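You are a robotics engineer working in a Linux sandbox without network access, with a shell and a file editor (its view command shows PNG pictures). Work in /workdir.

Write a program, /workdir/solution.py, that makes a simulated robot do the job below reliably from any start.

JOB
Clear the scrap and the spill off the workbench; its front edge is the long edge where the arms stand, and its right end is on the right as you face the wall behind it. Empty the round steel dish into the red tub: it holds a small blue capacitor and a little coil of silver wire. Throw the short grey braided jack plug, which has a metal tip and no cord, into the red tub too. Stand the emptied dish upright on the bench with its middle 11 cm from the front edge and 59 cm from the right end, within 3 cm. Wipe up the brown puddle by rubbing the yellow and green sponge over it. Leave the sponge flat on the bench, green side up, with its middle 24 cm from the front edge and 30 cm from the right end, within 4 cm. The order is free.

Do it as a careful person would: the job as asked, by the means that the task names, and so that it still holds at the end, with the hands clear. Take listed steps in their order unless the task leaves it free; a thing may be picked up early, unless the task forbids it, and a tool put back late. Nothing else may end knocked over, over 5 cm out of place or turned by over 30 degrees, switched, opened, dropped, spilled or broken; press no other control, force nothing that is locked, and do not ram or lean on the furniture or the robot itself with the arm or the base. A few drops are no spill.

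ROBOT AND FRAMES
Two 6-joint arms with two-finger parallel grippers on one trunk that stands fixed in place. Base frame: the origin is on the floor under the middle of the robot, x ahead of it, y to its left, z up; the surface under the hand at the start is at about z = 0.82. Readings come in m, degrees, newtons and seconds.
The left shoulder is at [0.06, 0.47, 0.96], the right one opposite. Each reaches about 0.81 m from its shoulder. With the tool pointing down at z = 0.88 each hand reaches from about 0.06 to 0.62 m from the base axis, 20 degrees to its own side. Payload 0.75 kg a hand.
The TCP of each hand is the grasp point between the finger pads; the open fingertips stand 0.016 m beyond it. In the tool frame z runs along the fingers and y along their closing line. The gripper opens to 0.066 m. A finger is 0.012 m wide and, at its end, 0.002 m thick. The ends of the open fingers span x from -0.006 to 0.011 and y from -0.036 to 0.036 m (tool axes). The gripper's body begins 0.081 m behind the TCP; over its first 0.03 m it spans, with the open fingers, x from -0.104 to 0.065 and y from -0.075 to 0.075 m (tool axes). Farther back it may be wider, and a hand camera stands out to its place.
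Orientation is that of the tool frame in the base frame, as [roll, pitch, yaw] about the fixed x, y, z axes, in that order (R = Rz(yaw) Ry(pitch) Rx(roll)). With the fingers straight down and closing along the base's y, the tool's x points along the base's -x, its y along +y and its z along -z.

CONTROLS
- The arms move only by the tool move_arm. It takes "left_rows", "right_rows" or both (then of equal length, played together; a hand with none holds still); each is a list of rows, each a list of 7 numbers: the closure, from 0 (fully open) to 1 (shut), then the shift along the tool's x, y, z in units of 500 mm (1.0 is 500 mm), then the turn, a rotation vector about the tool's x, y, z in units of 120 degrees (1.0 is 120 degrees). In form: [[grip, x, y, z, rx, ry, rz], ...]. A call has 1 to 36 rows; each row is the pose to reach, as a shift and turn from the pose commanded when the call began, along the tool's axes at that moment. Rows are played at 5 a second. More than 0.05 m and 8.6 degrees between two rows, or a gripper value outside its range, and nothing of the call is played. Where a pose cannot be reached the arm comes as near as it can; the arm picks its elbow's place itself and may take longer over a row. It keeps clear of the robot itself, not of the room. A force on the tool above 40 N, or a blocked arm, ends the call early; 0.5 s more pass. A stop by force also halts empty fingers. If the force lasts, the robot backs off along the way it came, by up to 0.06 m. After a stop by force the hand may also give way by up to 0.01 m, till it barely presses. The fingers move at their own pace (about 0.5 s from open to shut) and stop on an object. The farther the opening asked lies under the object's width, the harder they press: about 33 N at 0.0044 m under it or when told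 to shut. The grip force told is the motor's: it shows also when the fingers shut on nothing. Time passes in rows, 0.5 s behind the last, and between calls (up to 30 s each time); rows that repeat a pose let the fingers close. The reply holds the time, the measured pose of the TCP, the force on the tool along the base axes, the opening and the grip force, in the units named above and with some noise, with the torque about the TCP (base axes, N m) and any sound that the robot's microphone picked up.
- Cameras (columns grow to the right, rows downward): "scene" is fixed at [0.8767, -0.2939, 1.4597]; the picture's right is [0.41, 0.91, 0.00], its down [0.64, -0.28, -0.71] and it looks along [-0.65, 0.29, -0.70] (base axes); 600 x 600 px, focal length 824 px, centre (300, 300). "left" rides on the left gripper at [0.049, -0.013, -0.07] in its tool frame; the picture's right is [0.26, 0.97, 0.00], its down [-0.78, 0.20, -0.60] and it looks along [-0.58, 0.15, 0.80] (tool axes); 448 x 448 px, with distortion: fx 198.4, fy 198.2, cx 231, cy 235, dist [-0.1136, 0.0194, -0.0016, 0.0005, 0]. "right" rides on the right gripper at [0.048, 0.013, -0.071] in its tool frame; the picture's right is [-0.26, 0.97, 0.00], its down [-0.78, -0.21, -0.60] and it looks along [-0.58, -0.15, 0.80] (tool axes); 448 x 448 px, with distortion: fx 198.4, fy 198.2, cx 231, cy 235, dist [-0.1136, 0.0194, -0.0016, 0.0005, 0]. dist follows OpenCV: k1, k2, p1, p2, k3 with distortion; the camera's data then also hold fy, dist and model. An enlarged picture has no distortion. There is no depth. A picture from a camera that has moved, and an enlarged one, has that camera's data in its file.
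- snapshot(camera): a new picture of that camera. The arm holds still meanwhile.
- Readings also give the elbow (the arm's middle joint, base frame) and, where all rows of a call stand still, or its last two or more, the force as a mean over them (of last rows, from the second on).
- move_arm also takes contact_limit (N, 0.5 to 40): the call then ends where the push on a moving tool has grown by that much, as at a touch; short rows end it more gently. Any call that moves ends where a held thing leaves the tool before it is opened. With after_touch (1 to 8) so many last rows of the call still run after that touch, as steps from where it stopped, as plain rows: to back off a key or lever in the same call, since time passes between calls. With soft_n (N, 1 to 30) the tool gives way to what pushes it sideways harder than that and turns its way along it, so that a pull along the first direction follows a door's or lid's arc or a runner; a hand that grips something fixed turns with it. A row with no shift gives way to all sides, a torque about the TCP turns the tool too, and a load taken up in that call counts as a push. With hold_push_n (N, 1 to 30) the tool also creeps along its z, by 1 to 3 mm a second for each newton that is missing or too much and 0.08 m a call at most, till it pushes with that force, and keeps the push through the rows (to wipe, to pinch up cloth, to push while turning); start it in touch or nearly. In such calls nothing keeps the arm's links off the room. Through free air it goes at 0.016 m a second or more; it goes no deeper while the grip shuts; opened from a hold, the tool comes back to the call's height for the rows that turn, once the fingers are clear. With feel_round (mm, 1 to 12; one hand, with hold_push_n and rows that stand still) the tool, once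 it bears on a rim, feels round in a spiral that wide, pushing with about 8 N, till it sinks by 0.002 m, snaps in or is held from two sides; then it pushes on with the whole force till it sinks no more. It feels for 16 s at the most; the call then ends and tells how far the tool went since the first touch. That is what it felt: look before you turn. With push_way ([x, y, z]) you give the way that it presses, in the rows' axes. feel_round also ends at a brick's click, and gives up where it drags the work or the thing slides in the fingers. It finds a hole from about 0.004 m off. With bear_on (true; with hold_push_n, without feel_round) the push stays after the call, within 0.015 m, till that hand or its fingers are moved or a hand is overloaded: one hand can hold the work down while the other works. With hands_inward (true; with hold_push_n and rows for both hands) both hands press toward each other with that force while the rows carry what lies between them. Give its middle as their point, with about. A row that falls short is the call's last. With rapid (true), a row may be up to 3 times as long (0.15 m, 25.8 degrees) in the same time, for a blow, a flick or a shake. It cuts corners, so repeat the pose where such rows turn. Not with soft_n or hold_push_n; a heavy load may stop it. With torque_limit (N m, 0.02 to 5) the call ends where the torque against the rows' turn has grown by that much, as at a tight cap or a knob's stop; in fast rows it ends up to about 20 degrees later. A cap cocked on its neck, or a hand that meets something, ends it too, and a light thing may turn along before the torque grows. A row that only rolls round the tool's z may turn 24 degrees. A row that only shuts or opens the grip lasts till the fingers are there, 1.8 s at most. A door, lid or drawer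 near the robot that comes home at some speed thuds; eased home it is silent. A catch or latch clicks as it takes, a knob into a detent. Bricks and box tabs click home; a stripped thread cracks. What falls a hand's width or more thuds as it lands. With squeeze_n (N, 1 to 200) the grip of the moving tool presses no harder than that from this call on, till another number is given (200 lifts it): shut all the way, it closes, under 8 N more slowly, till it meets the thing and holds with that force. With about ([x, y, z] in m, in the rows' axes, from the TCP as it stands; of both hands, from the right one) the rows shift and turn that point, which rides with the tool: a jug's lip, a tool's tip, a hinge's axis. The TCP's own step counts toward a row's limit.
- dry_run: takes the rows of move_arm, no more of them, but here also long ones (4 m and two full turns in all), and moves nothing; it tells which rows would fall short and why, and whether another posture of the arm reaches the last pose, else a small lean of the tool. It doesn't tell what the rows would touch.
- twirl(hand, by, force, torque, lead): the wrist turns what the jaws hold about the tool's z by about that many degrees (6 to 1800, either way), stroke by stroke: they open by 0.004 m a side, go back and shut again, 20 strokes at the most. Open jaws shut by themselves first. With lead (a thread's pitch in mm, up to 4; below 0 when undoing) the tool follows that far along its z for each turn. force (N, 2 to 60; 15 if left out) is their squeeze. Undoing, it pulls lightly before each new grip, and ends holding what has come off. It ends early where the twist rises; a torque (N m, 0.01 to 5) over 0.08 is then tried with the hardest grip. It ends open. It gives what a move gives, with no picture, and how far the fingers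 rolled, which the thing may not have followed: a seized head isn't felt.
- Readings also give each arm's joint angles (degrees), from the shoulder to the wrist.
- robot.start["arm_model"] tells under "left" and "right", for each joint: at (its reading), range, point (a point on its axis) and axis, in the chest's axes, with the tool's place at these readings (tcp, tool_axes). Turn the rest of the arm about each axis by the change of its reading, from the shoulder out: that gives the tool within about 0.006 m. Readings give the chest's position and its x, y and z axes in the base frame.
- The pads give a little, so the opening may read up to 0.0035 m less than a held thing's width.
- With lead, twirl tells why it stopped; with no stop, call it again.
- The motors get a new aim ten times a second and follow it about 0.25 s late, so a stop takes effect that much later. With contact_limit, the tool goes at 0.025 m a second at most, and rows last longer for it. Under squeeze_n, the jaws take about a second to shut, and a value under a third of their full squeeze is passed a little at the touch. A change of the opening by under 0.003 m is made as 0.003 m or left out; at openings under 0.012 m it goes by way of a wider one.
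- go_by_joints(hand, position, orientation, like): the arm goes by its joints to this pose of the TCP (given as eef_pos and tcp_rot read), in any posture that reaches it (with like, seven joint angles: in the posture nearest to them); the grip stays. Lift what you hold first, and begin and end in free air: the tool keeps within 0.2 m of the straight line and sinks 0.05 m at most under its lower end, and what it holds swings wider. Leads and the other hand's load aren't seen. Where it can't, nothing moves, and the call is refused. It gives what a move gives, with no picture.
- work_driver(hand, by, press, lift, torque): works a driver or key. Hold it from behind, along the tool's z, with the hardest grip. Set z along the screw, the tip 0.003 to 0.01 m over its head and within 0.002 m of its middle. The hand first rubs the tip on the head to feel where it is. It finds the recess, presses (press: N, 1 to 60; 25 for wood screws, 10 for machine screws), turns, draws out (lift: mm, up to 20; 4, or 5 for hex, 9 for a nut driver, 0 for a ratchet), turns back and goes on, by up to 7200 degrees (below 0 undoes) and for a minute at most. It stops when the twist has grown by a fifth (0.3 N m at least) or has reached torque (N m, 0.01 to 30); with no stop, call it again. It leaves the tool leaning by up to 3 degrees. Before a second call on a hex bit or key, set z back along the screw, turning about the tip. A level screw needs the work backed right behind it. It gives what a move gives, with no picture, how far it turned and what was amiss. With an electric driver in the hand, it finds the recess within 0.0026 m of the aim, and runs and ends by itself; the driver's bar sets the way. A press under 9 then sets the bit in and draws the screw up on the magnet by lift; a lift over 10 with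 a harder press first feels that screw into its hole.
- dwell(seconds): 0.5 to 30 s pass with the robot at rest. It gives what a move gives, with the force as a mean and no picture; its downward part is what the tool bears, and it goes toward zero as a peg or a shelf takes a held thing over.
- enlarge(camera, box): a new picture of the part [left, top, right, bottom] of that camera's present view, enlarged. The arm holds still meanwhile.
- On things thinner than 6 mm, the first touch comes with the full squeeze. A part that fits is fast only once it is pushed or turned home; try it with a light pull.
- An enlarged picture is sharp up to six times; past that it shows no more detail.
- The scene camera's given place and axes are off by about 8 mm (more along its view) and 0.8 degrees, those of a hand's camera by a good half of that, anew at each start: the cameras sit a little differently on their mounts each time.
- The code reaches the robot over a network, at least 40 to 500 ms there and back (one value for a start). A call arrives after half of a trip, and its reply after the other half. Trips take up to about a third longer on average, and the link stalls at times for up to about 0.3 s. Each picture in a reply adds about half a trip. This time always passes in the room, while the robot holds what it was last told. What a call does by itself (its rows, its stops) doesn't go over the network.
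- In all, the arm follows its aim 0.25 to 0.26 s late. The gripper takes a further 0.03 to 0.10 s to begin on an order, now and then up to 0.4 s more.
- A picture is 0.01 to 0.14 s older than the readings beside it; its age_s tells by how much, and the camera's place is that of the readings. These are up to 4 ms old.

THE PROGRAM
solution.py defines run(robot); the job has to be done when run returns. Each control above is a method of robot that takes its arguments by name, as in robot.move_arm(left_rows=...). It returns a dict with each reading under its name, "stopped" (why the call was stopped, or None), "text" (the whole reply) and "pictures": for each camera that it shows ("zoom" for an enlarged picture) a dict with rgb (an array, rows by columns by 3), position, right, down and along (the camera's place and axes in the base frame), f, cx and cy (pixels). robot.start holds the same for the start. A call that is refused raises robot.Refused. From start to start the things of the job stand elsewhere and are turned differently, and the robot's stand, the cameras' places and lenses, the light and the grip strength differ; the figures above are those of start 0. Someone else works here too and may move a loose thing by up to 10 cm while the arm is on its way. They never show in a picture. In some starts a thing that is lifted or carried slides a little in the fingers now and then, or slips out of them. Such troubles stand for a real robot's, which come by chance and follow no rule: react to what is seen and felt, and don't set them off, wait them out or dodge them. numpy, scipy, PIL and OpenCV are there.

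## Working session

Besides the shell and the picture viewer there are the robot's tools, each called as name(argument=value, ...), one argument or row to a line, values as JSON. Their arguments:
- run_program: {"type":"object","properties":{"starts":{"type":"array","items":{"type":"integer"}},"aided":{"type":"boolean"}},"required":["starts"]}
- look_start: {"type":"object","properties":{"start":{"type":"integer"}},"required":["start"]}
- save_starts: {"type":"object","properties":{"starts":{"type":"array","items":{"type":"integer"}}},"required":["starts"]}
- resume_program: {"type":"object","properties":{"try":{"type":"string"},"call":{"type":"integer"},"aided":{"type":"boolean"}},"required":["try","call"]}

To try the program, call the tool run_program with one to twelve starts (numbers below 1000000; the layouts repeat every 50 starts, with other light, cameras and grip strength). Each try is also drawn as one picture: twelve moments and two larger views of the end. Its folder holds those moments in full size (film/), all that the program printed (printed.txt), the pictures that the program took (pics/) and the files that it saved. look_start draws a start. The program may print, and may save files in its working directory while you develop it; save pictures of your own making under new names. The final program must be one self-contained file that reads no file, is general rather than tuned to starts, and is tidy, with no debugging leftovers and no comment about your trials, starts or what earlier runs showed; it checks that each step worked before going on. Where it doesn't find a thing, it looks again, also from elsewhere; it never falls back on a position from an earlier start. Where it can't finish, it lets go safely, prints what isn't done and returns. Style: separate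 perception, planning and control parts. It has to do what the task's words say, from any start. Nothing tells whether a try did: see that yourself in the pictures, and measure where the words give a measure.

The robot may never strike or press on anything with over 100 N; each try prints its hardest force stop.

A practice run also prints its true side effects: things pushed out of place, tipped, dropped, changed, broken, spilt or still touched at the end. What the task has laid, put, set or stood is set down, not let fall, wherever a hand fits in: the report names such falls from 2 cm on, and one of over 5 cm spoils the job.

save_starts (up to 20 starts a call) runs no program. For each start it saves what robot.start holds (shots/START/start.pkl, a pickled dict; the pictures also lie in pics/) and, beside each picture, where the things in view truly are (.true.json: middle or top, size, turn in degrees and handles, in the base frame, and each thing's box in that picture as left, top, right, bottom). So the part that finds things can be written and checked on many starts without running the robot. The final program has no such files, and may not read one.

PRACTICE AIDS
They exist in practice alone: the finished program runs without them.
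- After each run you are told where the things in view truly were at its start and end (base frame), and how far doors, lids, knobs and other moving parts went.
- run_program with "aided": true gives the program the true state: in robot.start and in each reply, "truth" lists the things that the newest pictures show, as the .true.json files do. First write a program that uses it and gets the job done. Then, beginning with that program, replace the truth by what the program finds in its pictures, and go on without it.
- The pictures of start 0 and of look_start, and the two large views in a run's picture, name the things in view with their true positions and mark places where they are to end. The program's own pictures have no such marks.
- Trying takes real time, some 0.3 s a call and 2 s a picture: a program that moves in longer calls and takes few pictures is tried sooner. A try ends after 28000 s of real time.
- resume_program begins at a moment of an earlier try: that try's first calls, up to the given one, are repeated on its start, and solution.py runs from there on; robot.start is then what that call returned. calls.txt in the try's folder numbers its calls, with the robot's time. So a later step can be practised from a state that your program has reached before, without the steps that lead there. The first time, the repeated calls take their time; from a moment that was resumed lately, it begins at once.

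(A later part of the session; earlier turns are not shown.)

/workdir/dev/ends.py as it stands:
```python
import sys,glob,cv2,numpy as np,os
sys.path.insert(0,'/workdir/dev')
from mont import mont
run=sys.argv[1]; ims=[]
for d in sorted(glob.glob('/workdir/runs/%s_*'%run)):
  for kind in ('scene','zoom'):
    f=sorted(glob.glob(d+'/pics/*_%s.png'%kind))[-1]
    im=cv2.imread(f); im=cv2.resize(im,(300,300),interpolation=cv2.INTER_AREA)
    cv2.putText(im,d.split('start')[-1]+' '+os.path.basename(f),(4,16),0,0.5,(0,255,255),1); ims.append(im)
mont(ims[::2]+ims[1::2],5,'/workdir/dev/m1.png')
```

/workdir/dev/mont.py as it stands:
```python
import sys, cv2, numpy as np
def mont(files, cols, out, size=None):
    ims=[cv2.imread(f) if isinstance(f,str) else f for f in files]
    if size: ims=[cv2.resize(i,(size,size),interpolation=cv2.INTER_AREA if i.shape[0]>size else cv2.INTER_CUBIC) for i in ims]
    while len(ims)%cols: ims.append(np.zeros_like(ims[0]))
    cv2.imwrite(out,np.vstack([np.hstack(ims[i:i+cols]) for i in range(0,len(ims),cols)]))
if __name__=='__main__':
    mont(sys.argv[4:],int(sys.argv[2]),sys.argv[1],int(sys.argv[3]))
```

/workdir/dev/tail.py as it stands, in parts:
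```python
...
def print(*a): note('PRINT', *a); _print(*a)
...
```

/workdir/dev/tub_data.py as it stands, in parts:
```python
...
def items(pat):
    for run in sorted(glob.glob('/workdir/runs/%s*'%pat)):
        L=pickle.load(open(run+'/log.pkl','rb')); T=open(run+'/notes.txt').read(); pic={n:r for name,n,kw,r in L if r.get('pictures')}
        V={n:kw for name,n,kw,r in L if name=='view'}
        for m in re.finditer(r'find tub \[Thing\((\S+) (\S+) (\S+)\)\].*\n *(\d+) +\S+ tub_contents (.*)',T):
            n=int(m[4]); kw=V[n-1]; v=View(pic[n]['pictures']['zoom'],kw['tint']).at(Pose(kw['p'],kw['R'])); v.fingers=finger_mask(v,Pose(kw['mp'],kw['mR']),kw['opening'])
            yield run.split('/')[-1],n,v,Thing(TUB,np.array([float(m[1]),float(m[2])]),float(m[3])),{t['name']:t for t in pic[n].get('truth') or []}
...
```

run_program(
  starts=[1440,1441,1442,1443,1444,1445,1446,1447,1448,1449],
)

```text
start 1440: the program ran to its end; ended at 362 s after 135 calls; force stops 0; side effects: none; picture: runs/056_start1440/film.png
truly, at the start (base frame, m): blue capacitor middle [0.447, -0.074, 0.83], turned -90.0 degrees; red battery recycling tub middle [0.434, 0.127, 0.847], turned 29.0 degrees; tinned wire coil middle [0.415, -0.08, 0.827], turned -90.0 degrees; braided jack plug middle [0.246, 0.205, 0.824], turned 67.0 degrees; steel dish middle [0.43, -0.08, 0.834], turned -90.0 degrees; workbench front strip top [0.315, 0.4, 0.82], turned -90.0 degrees; sponge middle [0.31, -0.163, 0.836]; microfibre cloth middle [0.318, -0.332, 0.823], its own corners [[0.225, -0.234, 0.823], [0.219, -0.42, 0.823], [0.405, -0.427, 0.823], [0.411, -0.241, 0.823]], 100% lying open; green filter board middle [0.55, -0.03, 0.826], turned -82.0 degrees; bench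 cleaner bottle middle [0.5, -0.42, 0.932], turned -90.0 degrees; flux pen's cap middle [0.592, -0.181, 0.826], turned 0.0 degrees; flux pen middle [0.592, -0.133, 0.826], turned 0.0 degrees; flux brush middle [0.531, -0.32, 0.828], turned -10.0 degrees; soldering iron middle [0.686, -0.2, 0.9], turned 0.0 degrees; solder reel middle [0.678, -0.117, 0.834], turned -90.0 degrees; battery pack middle [0.555, 0.293, 0.829], turned -89.0 degrees
truly, at the end (base frame, m): blue capacitor middle [0.44, 0.148, 0.828], turned 124.0 degrees; red battery recycling tub middle [0.434, 0.127, 0.847], turned 29.0 degrees; tinned wire coil middle [0.425, 0.126, 0.829], turned -156.0 degrees; braided jack plug middle [0.436, 0.129, 0.826], turned 154.0 degrees; steel dish middle [0.3, 0.099, 0.834], turned -23.0 degrees; sponge middle [0.426, -0.189, 0.836]; bench cleaner bottle trigger middle [0.5, -0.389, 1.0], turned to -0.0 degrees (shut 0.0, open 20.0); bench cleaner bottle middle [0.5, -0.42, 0.932], turned -90.0 degrees; microfibre cloth middle [0.318, -0.332, 0.823], its own corners [[0.225, -0.234, 0.823], [0.219, -0.42, 0.823], [0.405, -0.427, 0.823], [0.411, -0.241, 0.823]], 100% lying open; white battery wire middle [0.532, 0.366, 0.842]; black battery wire middle [0.534, 0.366, 0.843]; open radio middle [0.56, 0.456, 0.845], turned -90.0 degrees; flux brush middle [0.531, -0.32, 0.828], turned -10.0 degrees; battery pack middle [0.555, 0.293, 0.829], turned -89.0 degrees; back cover middle [0.56, 0.284, 0.824], turned -89.0 degrees; silicone work mat middle [0.618, 0.392, 0.822], turned -87.0 degrees
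truly, parts that move: bench cleaner bottle trigger turns from 0 (shut) to 20 (open) degrees: -0 at the start, -0 to -0 on the way, -0 at the end; temperature dial turns from -135 (shut) to 135 (open) degrees: -45 at the start, -45 to -45 on the way, -45 at the end
Done.

start 1441: the program ran to its end; ended at 335 s after 136 calls; force stops 0; side effects: none; picture: runs/056_start1441/film.png
truly, at the start (base frame, m): blue capacitor middle [0.497, -0.074, 0.83], turned -90.0 degrees; red battery recycling tub middle [0.457, 0.165, 0.847], turned -73.0 degrees; tinned wire coil middle [0.465, -0.08, 0.827], turned -90.0 degrees; braided jack plug middle [0.307, 0.129, 0.824], turned -77.0 degrees; steel dish middle [0.48, -0.08, 0.834], turned -90.0 degrees; workbench front strip top [0.365, 0.4, 0.82], turned -90.0 degrees; sponge middle [0.341, -0.18, 0.836]; microfibre cloth middle [0.368, -0.332, 0.823], its own corners [[0.275, -0.234, 0.823], [0.269, -0.42, 0.823], [0.455, -0.427, 0.823], [0.461, -0.241, 0.823]], 100% lying open; bench cleaner bottle middle [0.55, -0.42, 0.932], turned -90.0 degrees; flux brush middle [0.581, -0.32, 0.828], turned -10.0 degrees; flux pen's cap middle [0.642, -0.181, 0.826], turned 0.0 degrees; flux pen middle [0.642, -0.133, 0.826], turned 0.0 degrees; green filter board middle [0.6, -0.03, 0.826], turned -82.0 degrees; soldering iron middle [0.736, -0.2, 0.9], turned 0.0 degrees; soldering iron's cord middle [0.742, -0.217, 0.845]; solder reel middle [0.728, -0.117, 0.834], turned -90.0 degrees
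truly, at the end (base frame, m): blue capacitor middle [0.482, 0.183, 0.828], turned -93.0 degrees; red battery recycling tub middle [0.457, 0.165, 0.847], turned -73.0 degrees; tinned wire coil middle [0.46, 0.178, 0.829], turned 124.0 degrees; braided jack plug middle [0.45, 0.164, 0.826], turned -64.0 degrees; steel dish middle [0.351, 0.097, 0.834], turned -39.0 degrees; workbench front strip top [0.365, 0.4, 0.82], turned -90.0 degrees; sponge middle [0.48, -0.189, 0.836]; bench cleaner bottle trigger middle [0.55, -0.389, 1.0], turned to -0.0 degrees (shut 0.0, open 20.0); microfibre cloth middle [0.368, -0.332, 0.823], its own corners [[0.275, -0.234, 0.823], [0.269, -0.42, 0.823], [0.455, -0.427, 0.823], [0.461, -0.241, 0.823]], 100% lying open; bench cleaner bottle middle [0.55, -0.42, 0.932], turned -90.0 degrees; white battery wire middle [0.582, 0.366, 0.842]; black battery wire middle [0.584, 0.366, 0.843]; open radio middle [0.61, 0.456, 0.845], turned -90.0 degrees; flux brush middle [0.581, -0.32, 0.828], turned -10.0 degrees; battery pack middle [0.605, 0.293, 0.829], turned -89.0 degrees
truly, parts that move: bench cleaner bottle trigger turns from 0 (shut) to 20 (open) degrees: -0 at the start, -0 to -0 on the way, -0 at the end
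Done.

start 1442: the program ran to its end; ended at 378 s after 134 calls; force stops 0; side effects: none; picture: runs/056_start1442/film.png
truly, at the start (base frame, m): blue capacitor middle [0.447, -0.124, 0.83], turned -90.0 degrees; red battery recycling tub middle [0.435, 0.033, 0.847], turned 164.0 degrees; tinned wire coil middle [0.415, -0.13, 0.827], turned -90.0 degrees; braided jack plug middle [0.314, 0.201, 0.824], turned -112.0 degrees; steel dish middle [0.43, -0.13, 0.834], turned -90.0 degrees; workbench front strip top [0.315, 0.35, 0.82], turned -90.0 degrees; sponge middle [0.248, -0.217, 0.836]; microfibre cloth middle [0.318, -0.382, 0.823], its own corners [[0.225, -0.284, 0.823], [0.219, -0.47, 0.823], [0.405, -0.477, 0.823], [0.411, -0.291, 0.823]], 100% lying open; green filter board middle [0.55, -0.08, 0.826], turned -82.0 degrees; bench cleaner bottle middle [0.5, -0.47, 0.932], turned -90.0 degrees; battery pack middle [0.555, 0.243, 0.829], turned -89.0 degrees; back cover middle [0.56, 0.234, 0.824], turned -89.0 degrees; flux pen's cap middle [0.592, -0.231, 0.826], turned 0.0 degrees; flux pen middle [0.592, -0.183, 0.826], turned 0.0 degrees; small hex driver middle [0.643, 0.078, 0.826], turned -154.0 degrees; precision screwdriver middle [0.635, 0.134, 0.825], turned -131.0 degrees
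truly, at the end (base frame, m): blue capacitor middle [0.456, 0.042, 0.828], turned -65.0 degrees; red battery recycling tub middle [0.435, 0.033, 0.847], turned 164.0 degrees; tinned wire coil middle [0.415, 0.042, 0.825], turned 170.0 degrees; braided jack plug middle [0.438, 0.02, 0.826], turned -50.0 degrees; steel dish middle [0.302, 0.048, 0.834], turned -78.0 degrees; sponge middle [0.427, -0.242, 0.836]; bench cleaner bottle trigger middle [0.5, -0.439, 1.0], turned to -0.0 degrees (shut 0.0, open 20.0); microfibre cloth middle [0.318, -0.382, 0.823], its own corners [[0.225, -0.284, 0.823], [0.219, -0.47, 0.823], [0.405, -0.477, 0.823], [0.411, -0.291, 0.823]], 100% lying open; bench cleaner bottle middle [0.5, -0.47, 0.932], turned -90.0 degrees; black battery wire middle [0.534, 0.316, 0.843]; open radio middle [0.56, 0.406, 0.845], turned -90.0 degrees; flux brush middle [0.531, -0.37, 0.828], turned -10.0 degrees; battery pack middle [0.555, 0.243, 0.829], turned -89.0 degrees; back cover middle [0.56, 0.234, 0.824], turned -89.0 degrees; silicone work mat middle [0.618, 0.342, 0.822], turned -87.0 degrees
truly, parts that move: bench cleaner bottle trigger turns from 0 (shut) to 20 (open) degrees: -0 at the start, -0 to -0 on the way, -0 at the end
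Done.

start 1443: the program ran to its end; ended at 383 s after 155 calls; force stops 0; side effects: none; picture: runs/056_start1443/film.png
truly, at the start (base frame, m): blue capacitor middle [0.547, -0.074, 0.83], turned -90.0 degrees; red battery recycling tub middle [0.537, 0.09, 0.847], turned -117.0 degrees; tinned wire coil middle [0.515, -0.08, 0.827], turned -90.0 degrees; braided jack plug middle [0.44, 0.096, 0.824], turned 169.0 degrees; steel dish middle [0.53, -0.08, 0.834], turned -90.0 degrees; sponge middle [0.35, -0.172, 0.836]; microfibre cloth middle [0.418, -0.332, 0.823], its own corners [[0.325, -0.235, 0.823], [0.319, -0.42, 0.823], [0.505, -0.427, 0.823], [0.511, -0.241, 0.823]], 100% lying open; bench cleaner bottle middle [0.6, -0.42, 0.932], turned -90.0 degrees; green filter board middle [0.65, -0.03, 0.826], turned -82.0 degrees
truly, at the end (base frame, m): blue capacitor middle [0.515, 0.109, 0.828], turned -54.0 degrees; red battery recycling tub middle [0.537, 0.09, 0.847], turned -117.0 degrees; tinned wire coil middle [0.531, 0.128, 0.825], turned -142.0 degrees; braided jack plug middle [0.54, 0.092, 0.826], turned -177.0 degrees; steel dish middle [0.4, 0.096, 0.834], turned -46.0 degrees; workbench front strip top [0.415, 0.4, 0.82], turned -90.0 degrees; sponge middle [0.527, -0.193, 0.836]; microfibre cloth middle [0.418, -0.332, 0.823], its own corners [[0.325, -0.235, 0.823], [0.319, -0.42, 0.823], [0.505, -0.427, 0.823], [0.511, -0.241, 0.823]], 100% lying open; bench cleaner bottle trigger middle [0.6, -0.389, 1.0], turned to -0.0 degrees (shut 0.0, open 20.0); bench cleaner bottle middle [0.6, -0.42, 0.932], turned -90.0 degrees; white battery wire middle [0.632, 0.366, 0.842]; black battery wire middle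 [0.634, 0.366, 0.843]
truly, parts that move: bench cleaner bottle trigger turns from 0 (shut) to 20 (open) degrees: -0 at the start, -0 to -0 on the way, -0 at the end
Done.

start 1444: the program ran to its end; ended at 329 s after 135 calls; force stops 0; side effects: none; picture: runs/056_start1444/film.png
truly, at the start (base frame, m): blue capacitor middle [0.497, -0.024, 0.83], turned -90.0 degrees; red battery recycling tub middle [0.481, 0.117, 0.847], turned -62.0 degrees; tinned wire coil middle [0.465, -0.03, 0.827], turned -90.0 degrees; braided jack plug middle [0.452, 0.266, 0.824], turned -177.0 degrees; steel dish middle [0.48, -0.03, 0.834], turned -90.0 degrees; workbench front strip top [0.365, 0.45, 0.82], turned -90.0 degrees; sponge middle [0.352, -0.103, 0.836]; microfibre cloth middle [0.368, -0.282, 0.823], its own corners [[0.275, -0.184, 0.823], [0.269, -0.37, 0.823], [0.455, -0.377, 0.823], [0.461, -0.191, 0.823]], 100% lying open; green filter board middle [0.6, 0.02, 0.826], turned -82.0 degrees; small hex driver middle [0.693, 0.178, 0.826], turned -154.0 degrees; battery pack middle [0.605, 0.343, 0.829], turned -89.0 degrees; back cover middle [0.61, 0.334, 0.824], turned -89.0 degrees; precision screwdriver middle [0.685, 0.234, 0.825], turned -131.0 degrees; bench cleaner bottle middle [0.55, -0.37, 0.932], turned -90.0 degrees; flux pen middle [0.642, -0.083, 0.826], turned 0.0 degrees
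truly, at the end (base frame, m): blue capacitor middle [0.463, 0.112, 0.828], turned -57.0 degrees; red battery recycling tub middle [0.48, 0.117, 0.847], turned -62.0 degrees; tinned wire coil middle [0.457, 0.09, 0.825], turned -79.0 degrees; braided jack plug middle [0.51, 0.126, 0.826], turned 102.0 degrees; steel dish middle [0.351, 0.147, 0.834], turned -154.0 degrees; workbench front strip top [0.365, 0.45, 0.82], turned -90.0 degrees; sponge middle [0.484, -0.144, 0.836]; bench cleaner bottle trigger middle [0.55, -0.339, 1.0], turned to -0.0 degrees (shut 0.0, open 20.0); microfibre cloth middle [0.368, -0.282, 0.823], its own corners [[0.275, -0.184, 0.823], [0.269, -0.37, 0.823], [0.455, -0.377, 0.823], [0.461, -0.191, 0.823]], 100% lying open; bench cleaner bottle middle [0.55, -0.37, 0.932], turned -90.0 degrees; white battery wire middle [0.582, 0.416, 0.842]; open radio middle [0.61, 0.506, 0.845], turned -90.0 degrees; battery pack middle [0.605, 0.343, 0.829], turned -89.0 degrees; back cover middle [0.61, 0.334, 0.824], turned -89.0 degrees
truly, parts that move: bench cleaner bottle trigger turns from 0 (shut) to 20 (open) degrees: -0 at the start, -0 to -0 on the way, -0 at the end
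Done.

start 1445: the program ran to its end; ended at 334 s after 139 calls; force stops 0; side effects: none; picture: runs/056_start1445/film.png
truly, at the start (base frame, m): blue capacitor middle [0.497, -0.074, 0.83], turned -90.0 degrees; red battery recycling tub middle [0.471, 0.063, 0.847], turned -64.0 degrees; tinned wire coil middle [0.465, -0.08, 0.827], turned -90.0 degrees; braided jack plug middle [0.343, 0.107, 0.824], turned -174.0 degrees; steel dish middle [0.48, -0.08, 0.834], turned -90.0 degrees; workbench front strip top [0.365, 0.4, 0.82], turned -90.0 degrees; sponge middle [0.359, -0.164, 0.836]; microfibre cloth middle [0.368, -0.332, 0.823], its own corners [[0.275, -0.235, 0.823], [0.269, -0.42, 0.823], [0.455, -0.427, 0.823], [0.461, -0.241, 0.823]], 100% lying open; bench cleaner bottle trigger middle [0.55, -0.389, 1.0], turned to -0.0 degrees (shut 0.0, open 20.0); green filter board middle [0.6, -0.03, 0.826], turned -82.0 degrees; battery pack middle [0.606, 0.292, 0.829], turned -89.0 degrees; flux pen middle [0.642, -0.134, 0.826], turned 0.0 degrees; bench cleaner bottle middle [0.55, -0.42, 0.932], turned -90.0 degrees; flux pen's cap middle [0.642, -0.181, 0.826], turned 0.0 degrees; back cover middle [0.61, 0.284, 0.824], turned -89.0 degrees; flux brush middle [0.581, -0.32, 0.828], turned -10.0 degrees
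truly, at the end (base frame, m): blue capacitor middle [0.478, 0.036, 0.828], turned 166.0 degrees; red battery recycling tub middle [0.471, 0.063, 0.847], turned -64.0 degrees; tinned wire coil middle [0.467, 0.085, 0.825], turned 58.0 degrees; braided jack plug middle [0.487, 0.064, 0.826], turned 97.0 degrees; steel dish middle [0.351, 0.103, 0.834], turned -53.0 degrees; workbench front strip top [0.365, 0.4, 0.82], turned -90.0 degrees; sponge middle [0.482, -0.187, 0.836]; bench cleaner bottle trigger middle [0.55, -0.389, 1.0], turned to -0.0 degrees (shut 0.0, open 20.0); microfibre cloth middle [0.368, -0.332, 0.823], its own corners [[0.275, -0.235, 0.823], [0.269, -0.42, 0.823], [0.455, -0.427, 0.823], [0.461, -0.241, 0.823]], 100% lying open; bench cleaner bottle middle [0.55, -0.42, 0.932], turned -90.0 degrees; open radio middle [0.61, 0.456, 0.845], turned -90.0 degrees; flux brush middle [0.581, -0.32, 0.828], turned -10.0 degrees; battery pack middle [0.606, 0.292, 0.829], turned -89.0 degrees
truly, parts that move: bench cleaner bottle trigger turns from 0 (shut) to 20 (open) degrees: -0 at the start, -0 to -0 on the way, -0 at the end
Done.

start 1446: the program ran to its end; ended at 408 s after 157 calls; force stops 0; side effects: none; picture: runs/056_start1446/film.png
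truly, at the start (base frame, m): blue capacitor middle [0.547, -0.074, 0.83], turned -90.0 degrees; red battery recycling tub middle [0.527, 0.134, 0.847], turned -149.0 degrees; tinned wire coil middle [0.515, -0.08, 0.827], turned -90.0 degrees; braided jack plug middle [0.426, 0.235, 0.824], turned -15.0 degrees; steel dish middle [0.53, -0.08, 0.834], turned -90.0 degrees; workbench front strip top [0.415, 0.4, 0.82], turned -90.0 degrees; sponge middle [0.426, -0.144, 0.836]; battery pack middle [0.656, 0.292, 0.829], turned -89.0 degrees; back cover middle [0.66, 0.284, 0.824], turned -89.0 degrees; bench cleaner bottle middle [0.6, -0.42, 0.932], turned -90.0 degrees; green filter board middle [0.65, -0.03, 0.826], turned -82.0 degrees; bench cleaner bottle trigger middle [0.6, -0.389, 1.0], turned to -0.0 degrees (shut 0.0, open 20.0)
truly, at the end (base frame, m): blue capacitor middle [0.522, 0.141, 0.828], turned 111.0 degrees; red battery recycling tub middle [0.527, 0.134, 0.847], turned -149.0 degrees; tinned wire coil middle [0.495, 0.147, 0.825], turned 86.0 degrees; braided jack plug middle [0.528, 0.116, 0.826], turned -16.0 degrees; steel dish middle [0.399, 0.098, 0.834], turned -57.0 degrees; workbench front strip top [0.415, 0.4, 0.82], turned -90.0 degrees; sponge middle [0.529, -0.189, 0.836]; microfibre cloth middle [0.418, -0.332, 0.823], its own corners [[0.325, -0.235, 0.823], [0.319, -0.42, 0.823], [0.505, -0.427, 0.823], [0.511, -0.241, 0.823]], 100% lying open; bench cleaner bottle trigger middle [0.6, -0.389, 1.0], turned to -0.0 degrees (shut 0.0, open 20.0); bench cleaner bottle middle [0.6, -0.42, 0.932], turned -90.0 degrees
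truly, parts that move: bench cleaner bottle trigger turns from 0 (shut) to 20 (open) degrees: -0 at the start, -0 to -0 on the way, -0 at the end
Done.

start 1447: the program ran to its end; ended at 350 s after 133 calls; force stops 0; side effects: none; picture: runs/056_start1447/film.png
truly, at the start (base frame, m): blue capacitor middle [0.447, -0.124, 0.83], turned -90.0 degrees; red battery recycling tub middle [0.429, 0.001, 0.847], turned 150.0 degrees; tinned wire coil middle [0.415, -0.13, 0.827], turned -90.0 degrees; braided jack plug middle [0.428, 0.251, 0.824], turned 158.0 degrees; steel dish middle [0.43, -0.13, 0.834], turned -90.0 degrees; workbench front strip top [0.315, 0.35, 0.82], turned -90.0 degrees; sponge middle [0.306, -0.22, 0.836]; bench cleaner bottle trigger middle [0.5, -0.439, 1.0], turned to -0.0 degrees (shut 0.0, open 20.0); microfibre cloth middle [0.318, -0.382, 0.823], its own corners [[0.225, -0.284, 0.823], [0.219, -0.47, 0.823], [0.405, -0.477, 0.823], [0.411, -0.291, 0.823]], 100% lying open; bench cleaner bottle middle [0.5, -0.47, 0.932], turned -90.0 degrees; flux pen's cap middle [0.592, -0.231, 0.826], turned 0.0 degrees; green filter board middle [0.55, -0.08, 0.826], turned -82.0 degrees; flux pen middle [0.592, -0.183, 0.826], turned 0.0 degrees; flux brush middle [0.531, -0.37, 0.828], turned -10.0 degrees; soldering iron middle [0.686, -0.25, 0.9], turned 0.0 degrees; solder reel middle [0.678, -0.167, 0.834], turned -90.0 degrees
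truly, at the end (base frame, m): blue capacitor middle [0.394, 0.004, 0.828], turned 58.0 degrees; red battery recycling tub middle [0.429, 0.001, 0.847], turned 150.0 degrees; tinned wire coil middle [0.415, -0.016, 0.825], turned 105.0 degrees; braided jack plug middle [0.437, 0.0, 0.826], turned 97.0 degrees; steel dish middle [0.301, 0.049, 0.834], turned -60.0 degrees; workbench front strip top [0.315, 0.35, 0.82], turned -90.0 degrees; sponge middle [0.424, -0.241, 0.836]; bench cleaner bottle trigger middle [0.5, -0.439, 1.0], turned to -0.0 degrees (shut 0.0, open 20.0); microfibre cloth middle [0.318, -0.382, 0.823], its own corners [[0.225, -0.284, 0.823], [0.219, -0.47, 0.823], [0.405, -0.477, 0.823], [0.411, -0.291, 0.823]], 100% lying open; bench cleaner bottle middle [0.5, -0.47, 0.932], turned -90.0 degrees; white battery wire middle [0.532, 0.316, 0.842]; black battery wire middle [0.534, 0.316, 0.843]; open radio middle [0.56, 0.406, 0.845], turned -90.0 degrees; flux brush middle [0.531, -0.37, 0.828], turned -10.0 degrees; battery pack middle [0.555, 0.243, 0.829], turned -89.0 degrees; back cover middle [0.56, 0.234, 0.824], turned -89.0 degrees
truly, parts that move: bench cleaner bottle trigger turns from 0 (shut) to 20 (open) degrees: -0 at the start, -0 to -0 on the way, -0 at the end
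Done.

start 1448: the program ran to its end; ended at 359 s after 135 calls; force stops 0; side effects: none; picture: runs/056_start1448/film.png
truly, at the start (base frame, m): blue capacitor middle [0.497, -0.024, 0.83], turned -90.0 degrees; red battery recycling tub middle [0.449, 0.153, 0.847], turned 84.0 degrees; tinned wire coil middle [0.465, -0.03, 0.827], turned -90.0 degrees; braided jack plug middle [0.338, 0.326, 0.824], turned -18.0 degrees; steel dish middle [0.48, -0.03, 0.834], turned -90.0 degrees; workbench front strip top [0.365, 0.45, 0.82], turned -90.0 degrees; sponge middle [0.305, -0.121, 0.836]; microfibre cloth middle [0.368, -0.282, 0.823], its own corners [[0.275, -0.184, 0.823], [0.269, -0.37, 0.823], [0.455, -0.377, 0.823], [0.461, -0.191, 0.823]], 100% lying open; green filter board middle [0.6, 0.02, 0.826], turned -82.0 degrees; battery pack middle [0.605, 0.343, 0.829], turned -89.0 degrees; back cover middle [0.61, 0.334, 0.824], turned -89.0 degrees; small hex driver middle [0.693, 0.178, 0.826], turned -154.0 degrees; precision screwdriver middle [0.685, 0.234, 0.825], turned -131.0 degrees; bench cleaner bottle middle [0.55, -0.37, 0.932], turned -90.0 degrees
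truly, at the end (base frame, m): blue capacitor middle [0.479, 0.145, 0.838], turned 33.0 degrees; red battery recycling tub middle [0.449, 0.153, 0.847], turned 84.0 degrees; tinned wire coil middle [0.457, 0.18, 0.825], turned 64.0 degrees; braided jack plug middle [0.445, 0.142, 0.826], turned -27.0 degrees; steel dish middle [0.344, 0.148, 0.834], turned -57.0 degrees; workbench front strip top [0.365, 0.45, 0.82], turned -90.0 degrees; sponge middle [0.48, -0.14, 0.836]; bench cleaner bottle trigger middle [0.55, -0.339, 1.0], turned to -0.0 degrees (shut 0.0, open 20.0); microfibre cloth middle [0.368, -0.282, 0.823], its own corners [[0.275, -0.184, 0.823], [0.269, -0.37, 0.823], [0.455, -0.377, 0.823], [0.461, -0.191, 0.823]], 100% lying open; bench cleaner bottle middle [0.55, -0.37, 0.932], turned -90.0 degrees; white battery wire middle [0.582, 0.416, 0.842]; black battery wire middle [0.584, 0.416, 0.843]; open radio middle [0.61, 0.506, 0.845], turned -90.0 degrees; battery pack middle [0.605, 0.343, 0.829], turned -89.0 degrees; back cover middle [0.61, 0.334, 0.824], turned -89.0 degrees; flux brush middle [0.581, -0.27, 0.828], turned -10.0 degrees
truly, parts that move: bench cleaner bottle trigger turns from 0 (shut) to 20 (open) degrees: -0 at the start, -0 to -0 on the way, -0 at the end; soldering station switch turns from -12 (shut) to 12 (open) degrees: -12 at the start, -12 to -12 on the way, -12 at the end
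Done.

start 1449: the program ran to its end; ended at 372 s after 138 calls; force stops 0; side effects: none; picture: runs/056_start1449/film.png
truly, at the start (base frame, m): blue capacitor middle [0.497, -0.124, 0.83], turned -90.0 degrees; red battery recycling tub middle [0.488, 0.0, 0.847], turned -119.0 degrees; tinned wire coil middle [0.465, -0.13, 0.827], turned -90.0 degrees; braided jack plug middle [0.402, 0.229, 0.824], turned -11.0 degrees; steel dish middle [0.48, -0.13, 0.834], turned -90.0 degrees; workbench front strip top [0.365, 0.35, 0.82], turned -90.0 degrees; sponge middle [0.288, -0.214, 0.836]; microfibre cloth middle [0.368, -0.382, 0.823], its own corners [[0.275, -0.284, 0.823], [0.269, -0.47, 0.823], [0.455, -0.477, 0.823], [0.461, -0.291, 0.823]], 100% lying open; green filter board middle [0.6, -0.08, 0.826], turned -82.0 degrees; flux pen middle [0.642, -0.183, 0.826], turned 0.0 degrees; flux pen's cap middle [0.642, -0.231, 0.826], turned 0.0 degrees; bench cleaner bottle middle [0.55, -0.47, 0.932], turned -90.0 degrees; flux brush middle [0.581, -0.37, 0.828], turned -10.0 degrees; battery pack middle [0.605, 0.243, 0.829], turned -89.0 degrees; back cover middle [0.61, 0.234, 0.824], turned -89.0 degrees
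truly, at the end (base frame, m): blue capacitor middle [0.503, -0.005, 0.838], turned -120.0 degrees; red battery recycling tub middle [0.488, 0.0, 0.847], turned -119.0 degrees; tinned wire coil middle [0.486, 0.007, 0.825], turned 46.0 degrees; braided jack plug middle [0.482, -0.021, 0.826], turned 0.0 degrees; steel dish middle [0.349, 0.05, 0.834], turned -36.0 degrees; workbench front strip top [0.365, 0.35, 0.82], turned -90.0 degrees; sponge middle [0.485, -0.237, 0.836]; microfibre cloth middle [0.368, -0.382, 0.823], its own corners [[0.275, -0.284, 0.823], [0.269, -0.47, 0.823], [0.455, -0.477, 0.823], [0.461, -0.291, 0.823]], 100% lying open; bench cleaner bottle trigger middle [0.55, -0.439, 1.0], turned to -0.0 degrees (shut 0.0, open 20.0); bench cleaner bottle middle [0.55, -0.47, 0.932], turned -90.0 degrees; white battery wire middle [0.582, 0.316, 0.842]; black battery wire middle [0.584, 0.316, 0.843]; open radio middle [0.61, 0.406, 0.845], turned -90.0 degrees; flux brush middle [0.581, -0.37, 0.828], turned -10.0 degrees
truly, parts that move: bench cleaner bottle trigger turns from 0 (shut) to 20 (open) degrees: -0 at the start, -0 to -0 on the way, -0 at the end; temperature dial turns from -135 (shut) to 135 (open) degrees: -45 at the start, -45 to -45 on the way, -45 at the end
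Done.
```

```bash
cd /workdir; python -B dev/ends.py 056; python - <<'E'
import numpy as np
# start: dish start, tub xy yaw, cap, coil, plug, dish end, sponge end
R={1440:((.43,-.08),(.434,.127,29),(.44,.148),(.425,.126),(.436,.129),(.3,.099),(.426,-.189)),
1441:((.48,-.08),(.457,.165,-73),(.482,.183),(.46,.178),(.45,.164),(.351,.097),(.48,-.189)),
1442:((.43,-.13),(.435,.033,164),(.456,.042),(.415,.042),(.438,.02),(.302,.048),(.427,-.242)),
1443:((.53,-.08),(.537,.09,-117),(.515,.109),(.531,.128),(.54,.092),(.4,.096),(.527,-.193)),
1444:((.48,-.03),(.48,.117,-62),(.463,.112),(.457,.09),(.51,.126),(.351,.147),(.484,-.144)),
1445:((.48,-.08),(.471,.063,-64),(.478,.036),(.467,.085),(.487,.064),(.351,.103),(.482,-.187)),
1446:((.53,-.08),(.527,.134,-149),(.522,.141),(.495,.147),(.528,.116),(.399,.098),(.529,-.189)),
1447:((.43,-.13),(.429,.001,150),(.394,.004),(.415,-.016),(.437,0),(.301,.049),(.424,-.241)),
1448:((.48,-.03),(.449,.153,84),(.479,.145),(.457,.18),(.445,.142),(.344,.148),(.48,-.14)),
1449:((.48,-.13),(.488,0,-119),(.503,-.005),(.486,.007),(.482,-.021),(.349,.05),(.485,-.237))}
for s,(d0,t,*scrap,d,sp) in R.items():
    a=np.radians(t[2]); M=np.array([[np.cos(a),np.sin(a)],[-np.sin(a),np.cos(a)]])
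    print(s,'in tub (max |local| mm, <43):',[int(1000*np.abs(M@(np.array(p)-t[:2])).max()) for p in scrap],'dish %.0f mm sponge %.0f mm'%(1000*np.linalg.norm(np.array(d)-d0-(-.13,.18)),1000*np.linalg.norm(np.array(sp)-d0-(0,-.11))))
E
```

```text
1440 in tub (max |local| mm, <43): [15, 8, 2] dish 1 mm sponge 4 mm
1441 in tub (max |local| mm, <43): [29, 11, 6] dish 3 mm sponge 1 mm
1442 in tub (max |local| mm, <43): [17, 21, 11] dish 3 mm sponge 4 mm
1443 in tub (max |local| mm, <43): [28, 31, 3] dish 4 mm sponge 4 mm
1444 in tub (max |local| mm, <43): [17, 32, 30] dish 3 mm sponge 6 mm
1445 in tub (max |local| mm, <43): [27, 21, 14] dish 3 mm sponge 4 mm
1446 in tub (max |local| mm, <43): [8, 27, 15] dish 2 mm sponge 1 mm
1447 in tub (max |local| mm, <43): [31, 21, 7] dish 1 mm sponge 6 mm
1448 in tub (max |local| mm, <43): [30, 27, 11] dish 6 mm sponge 0 mm
1449 in tub (max |local| mm, <43): [15, 5, 21] dish 1 mm sponge 6 mm
```

View /workdir/dev/m1.png

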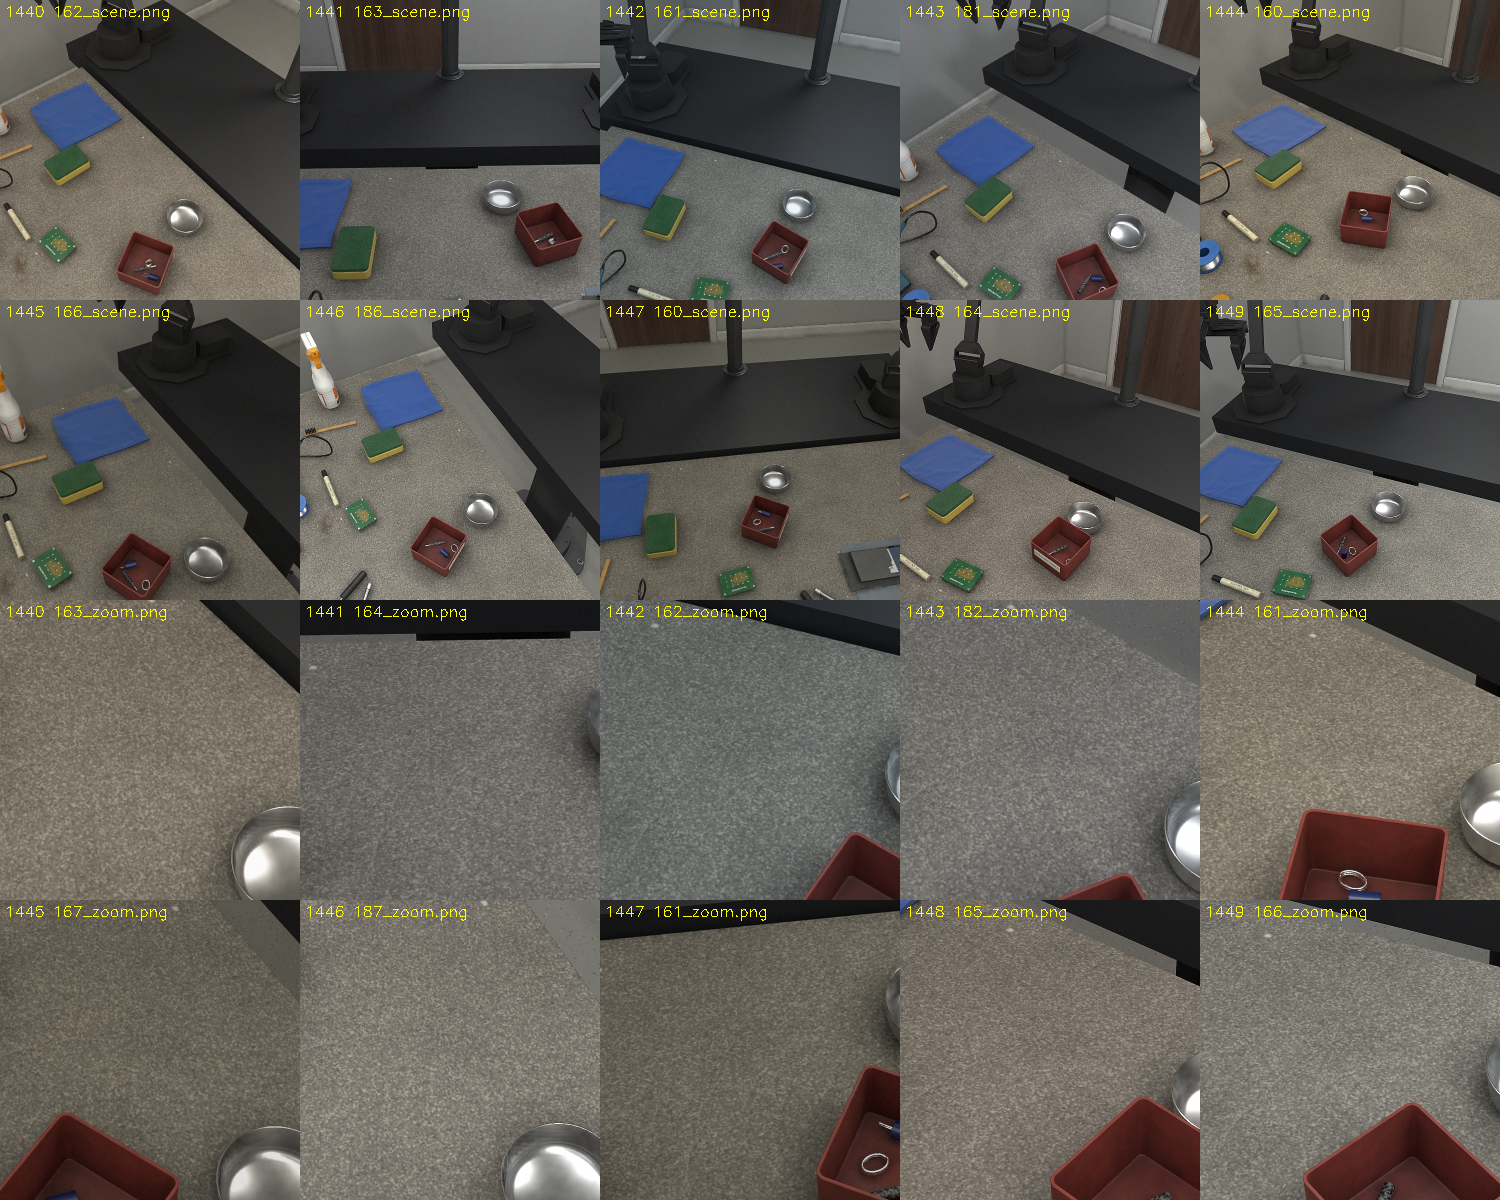

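```bash
cd /workdir; cmp solution.py dev/final_v4.py && echo same
```

```text
same
```

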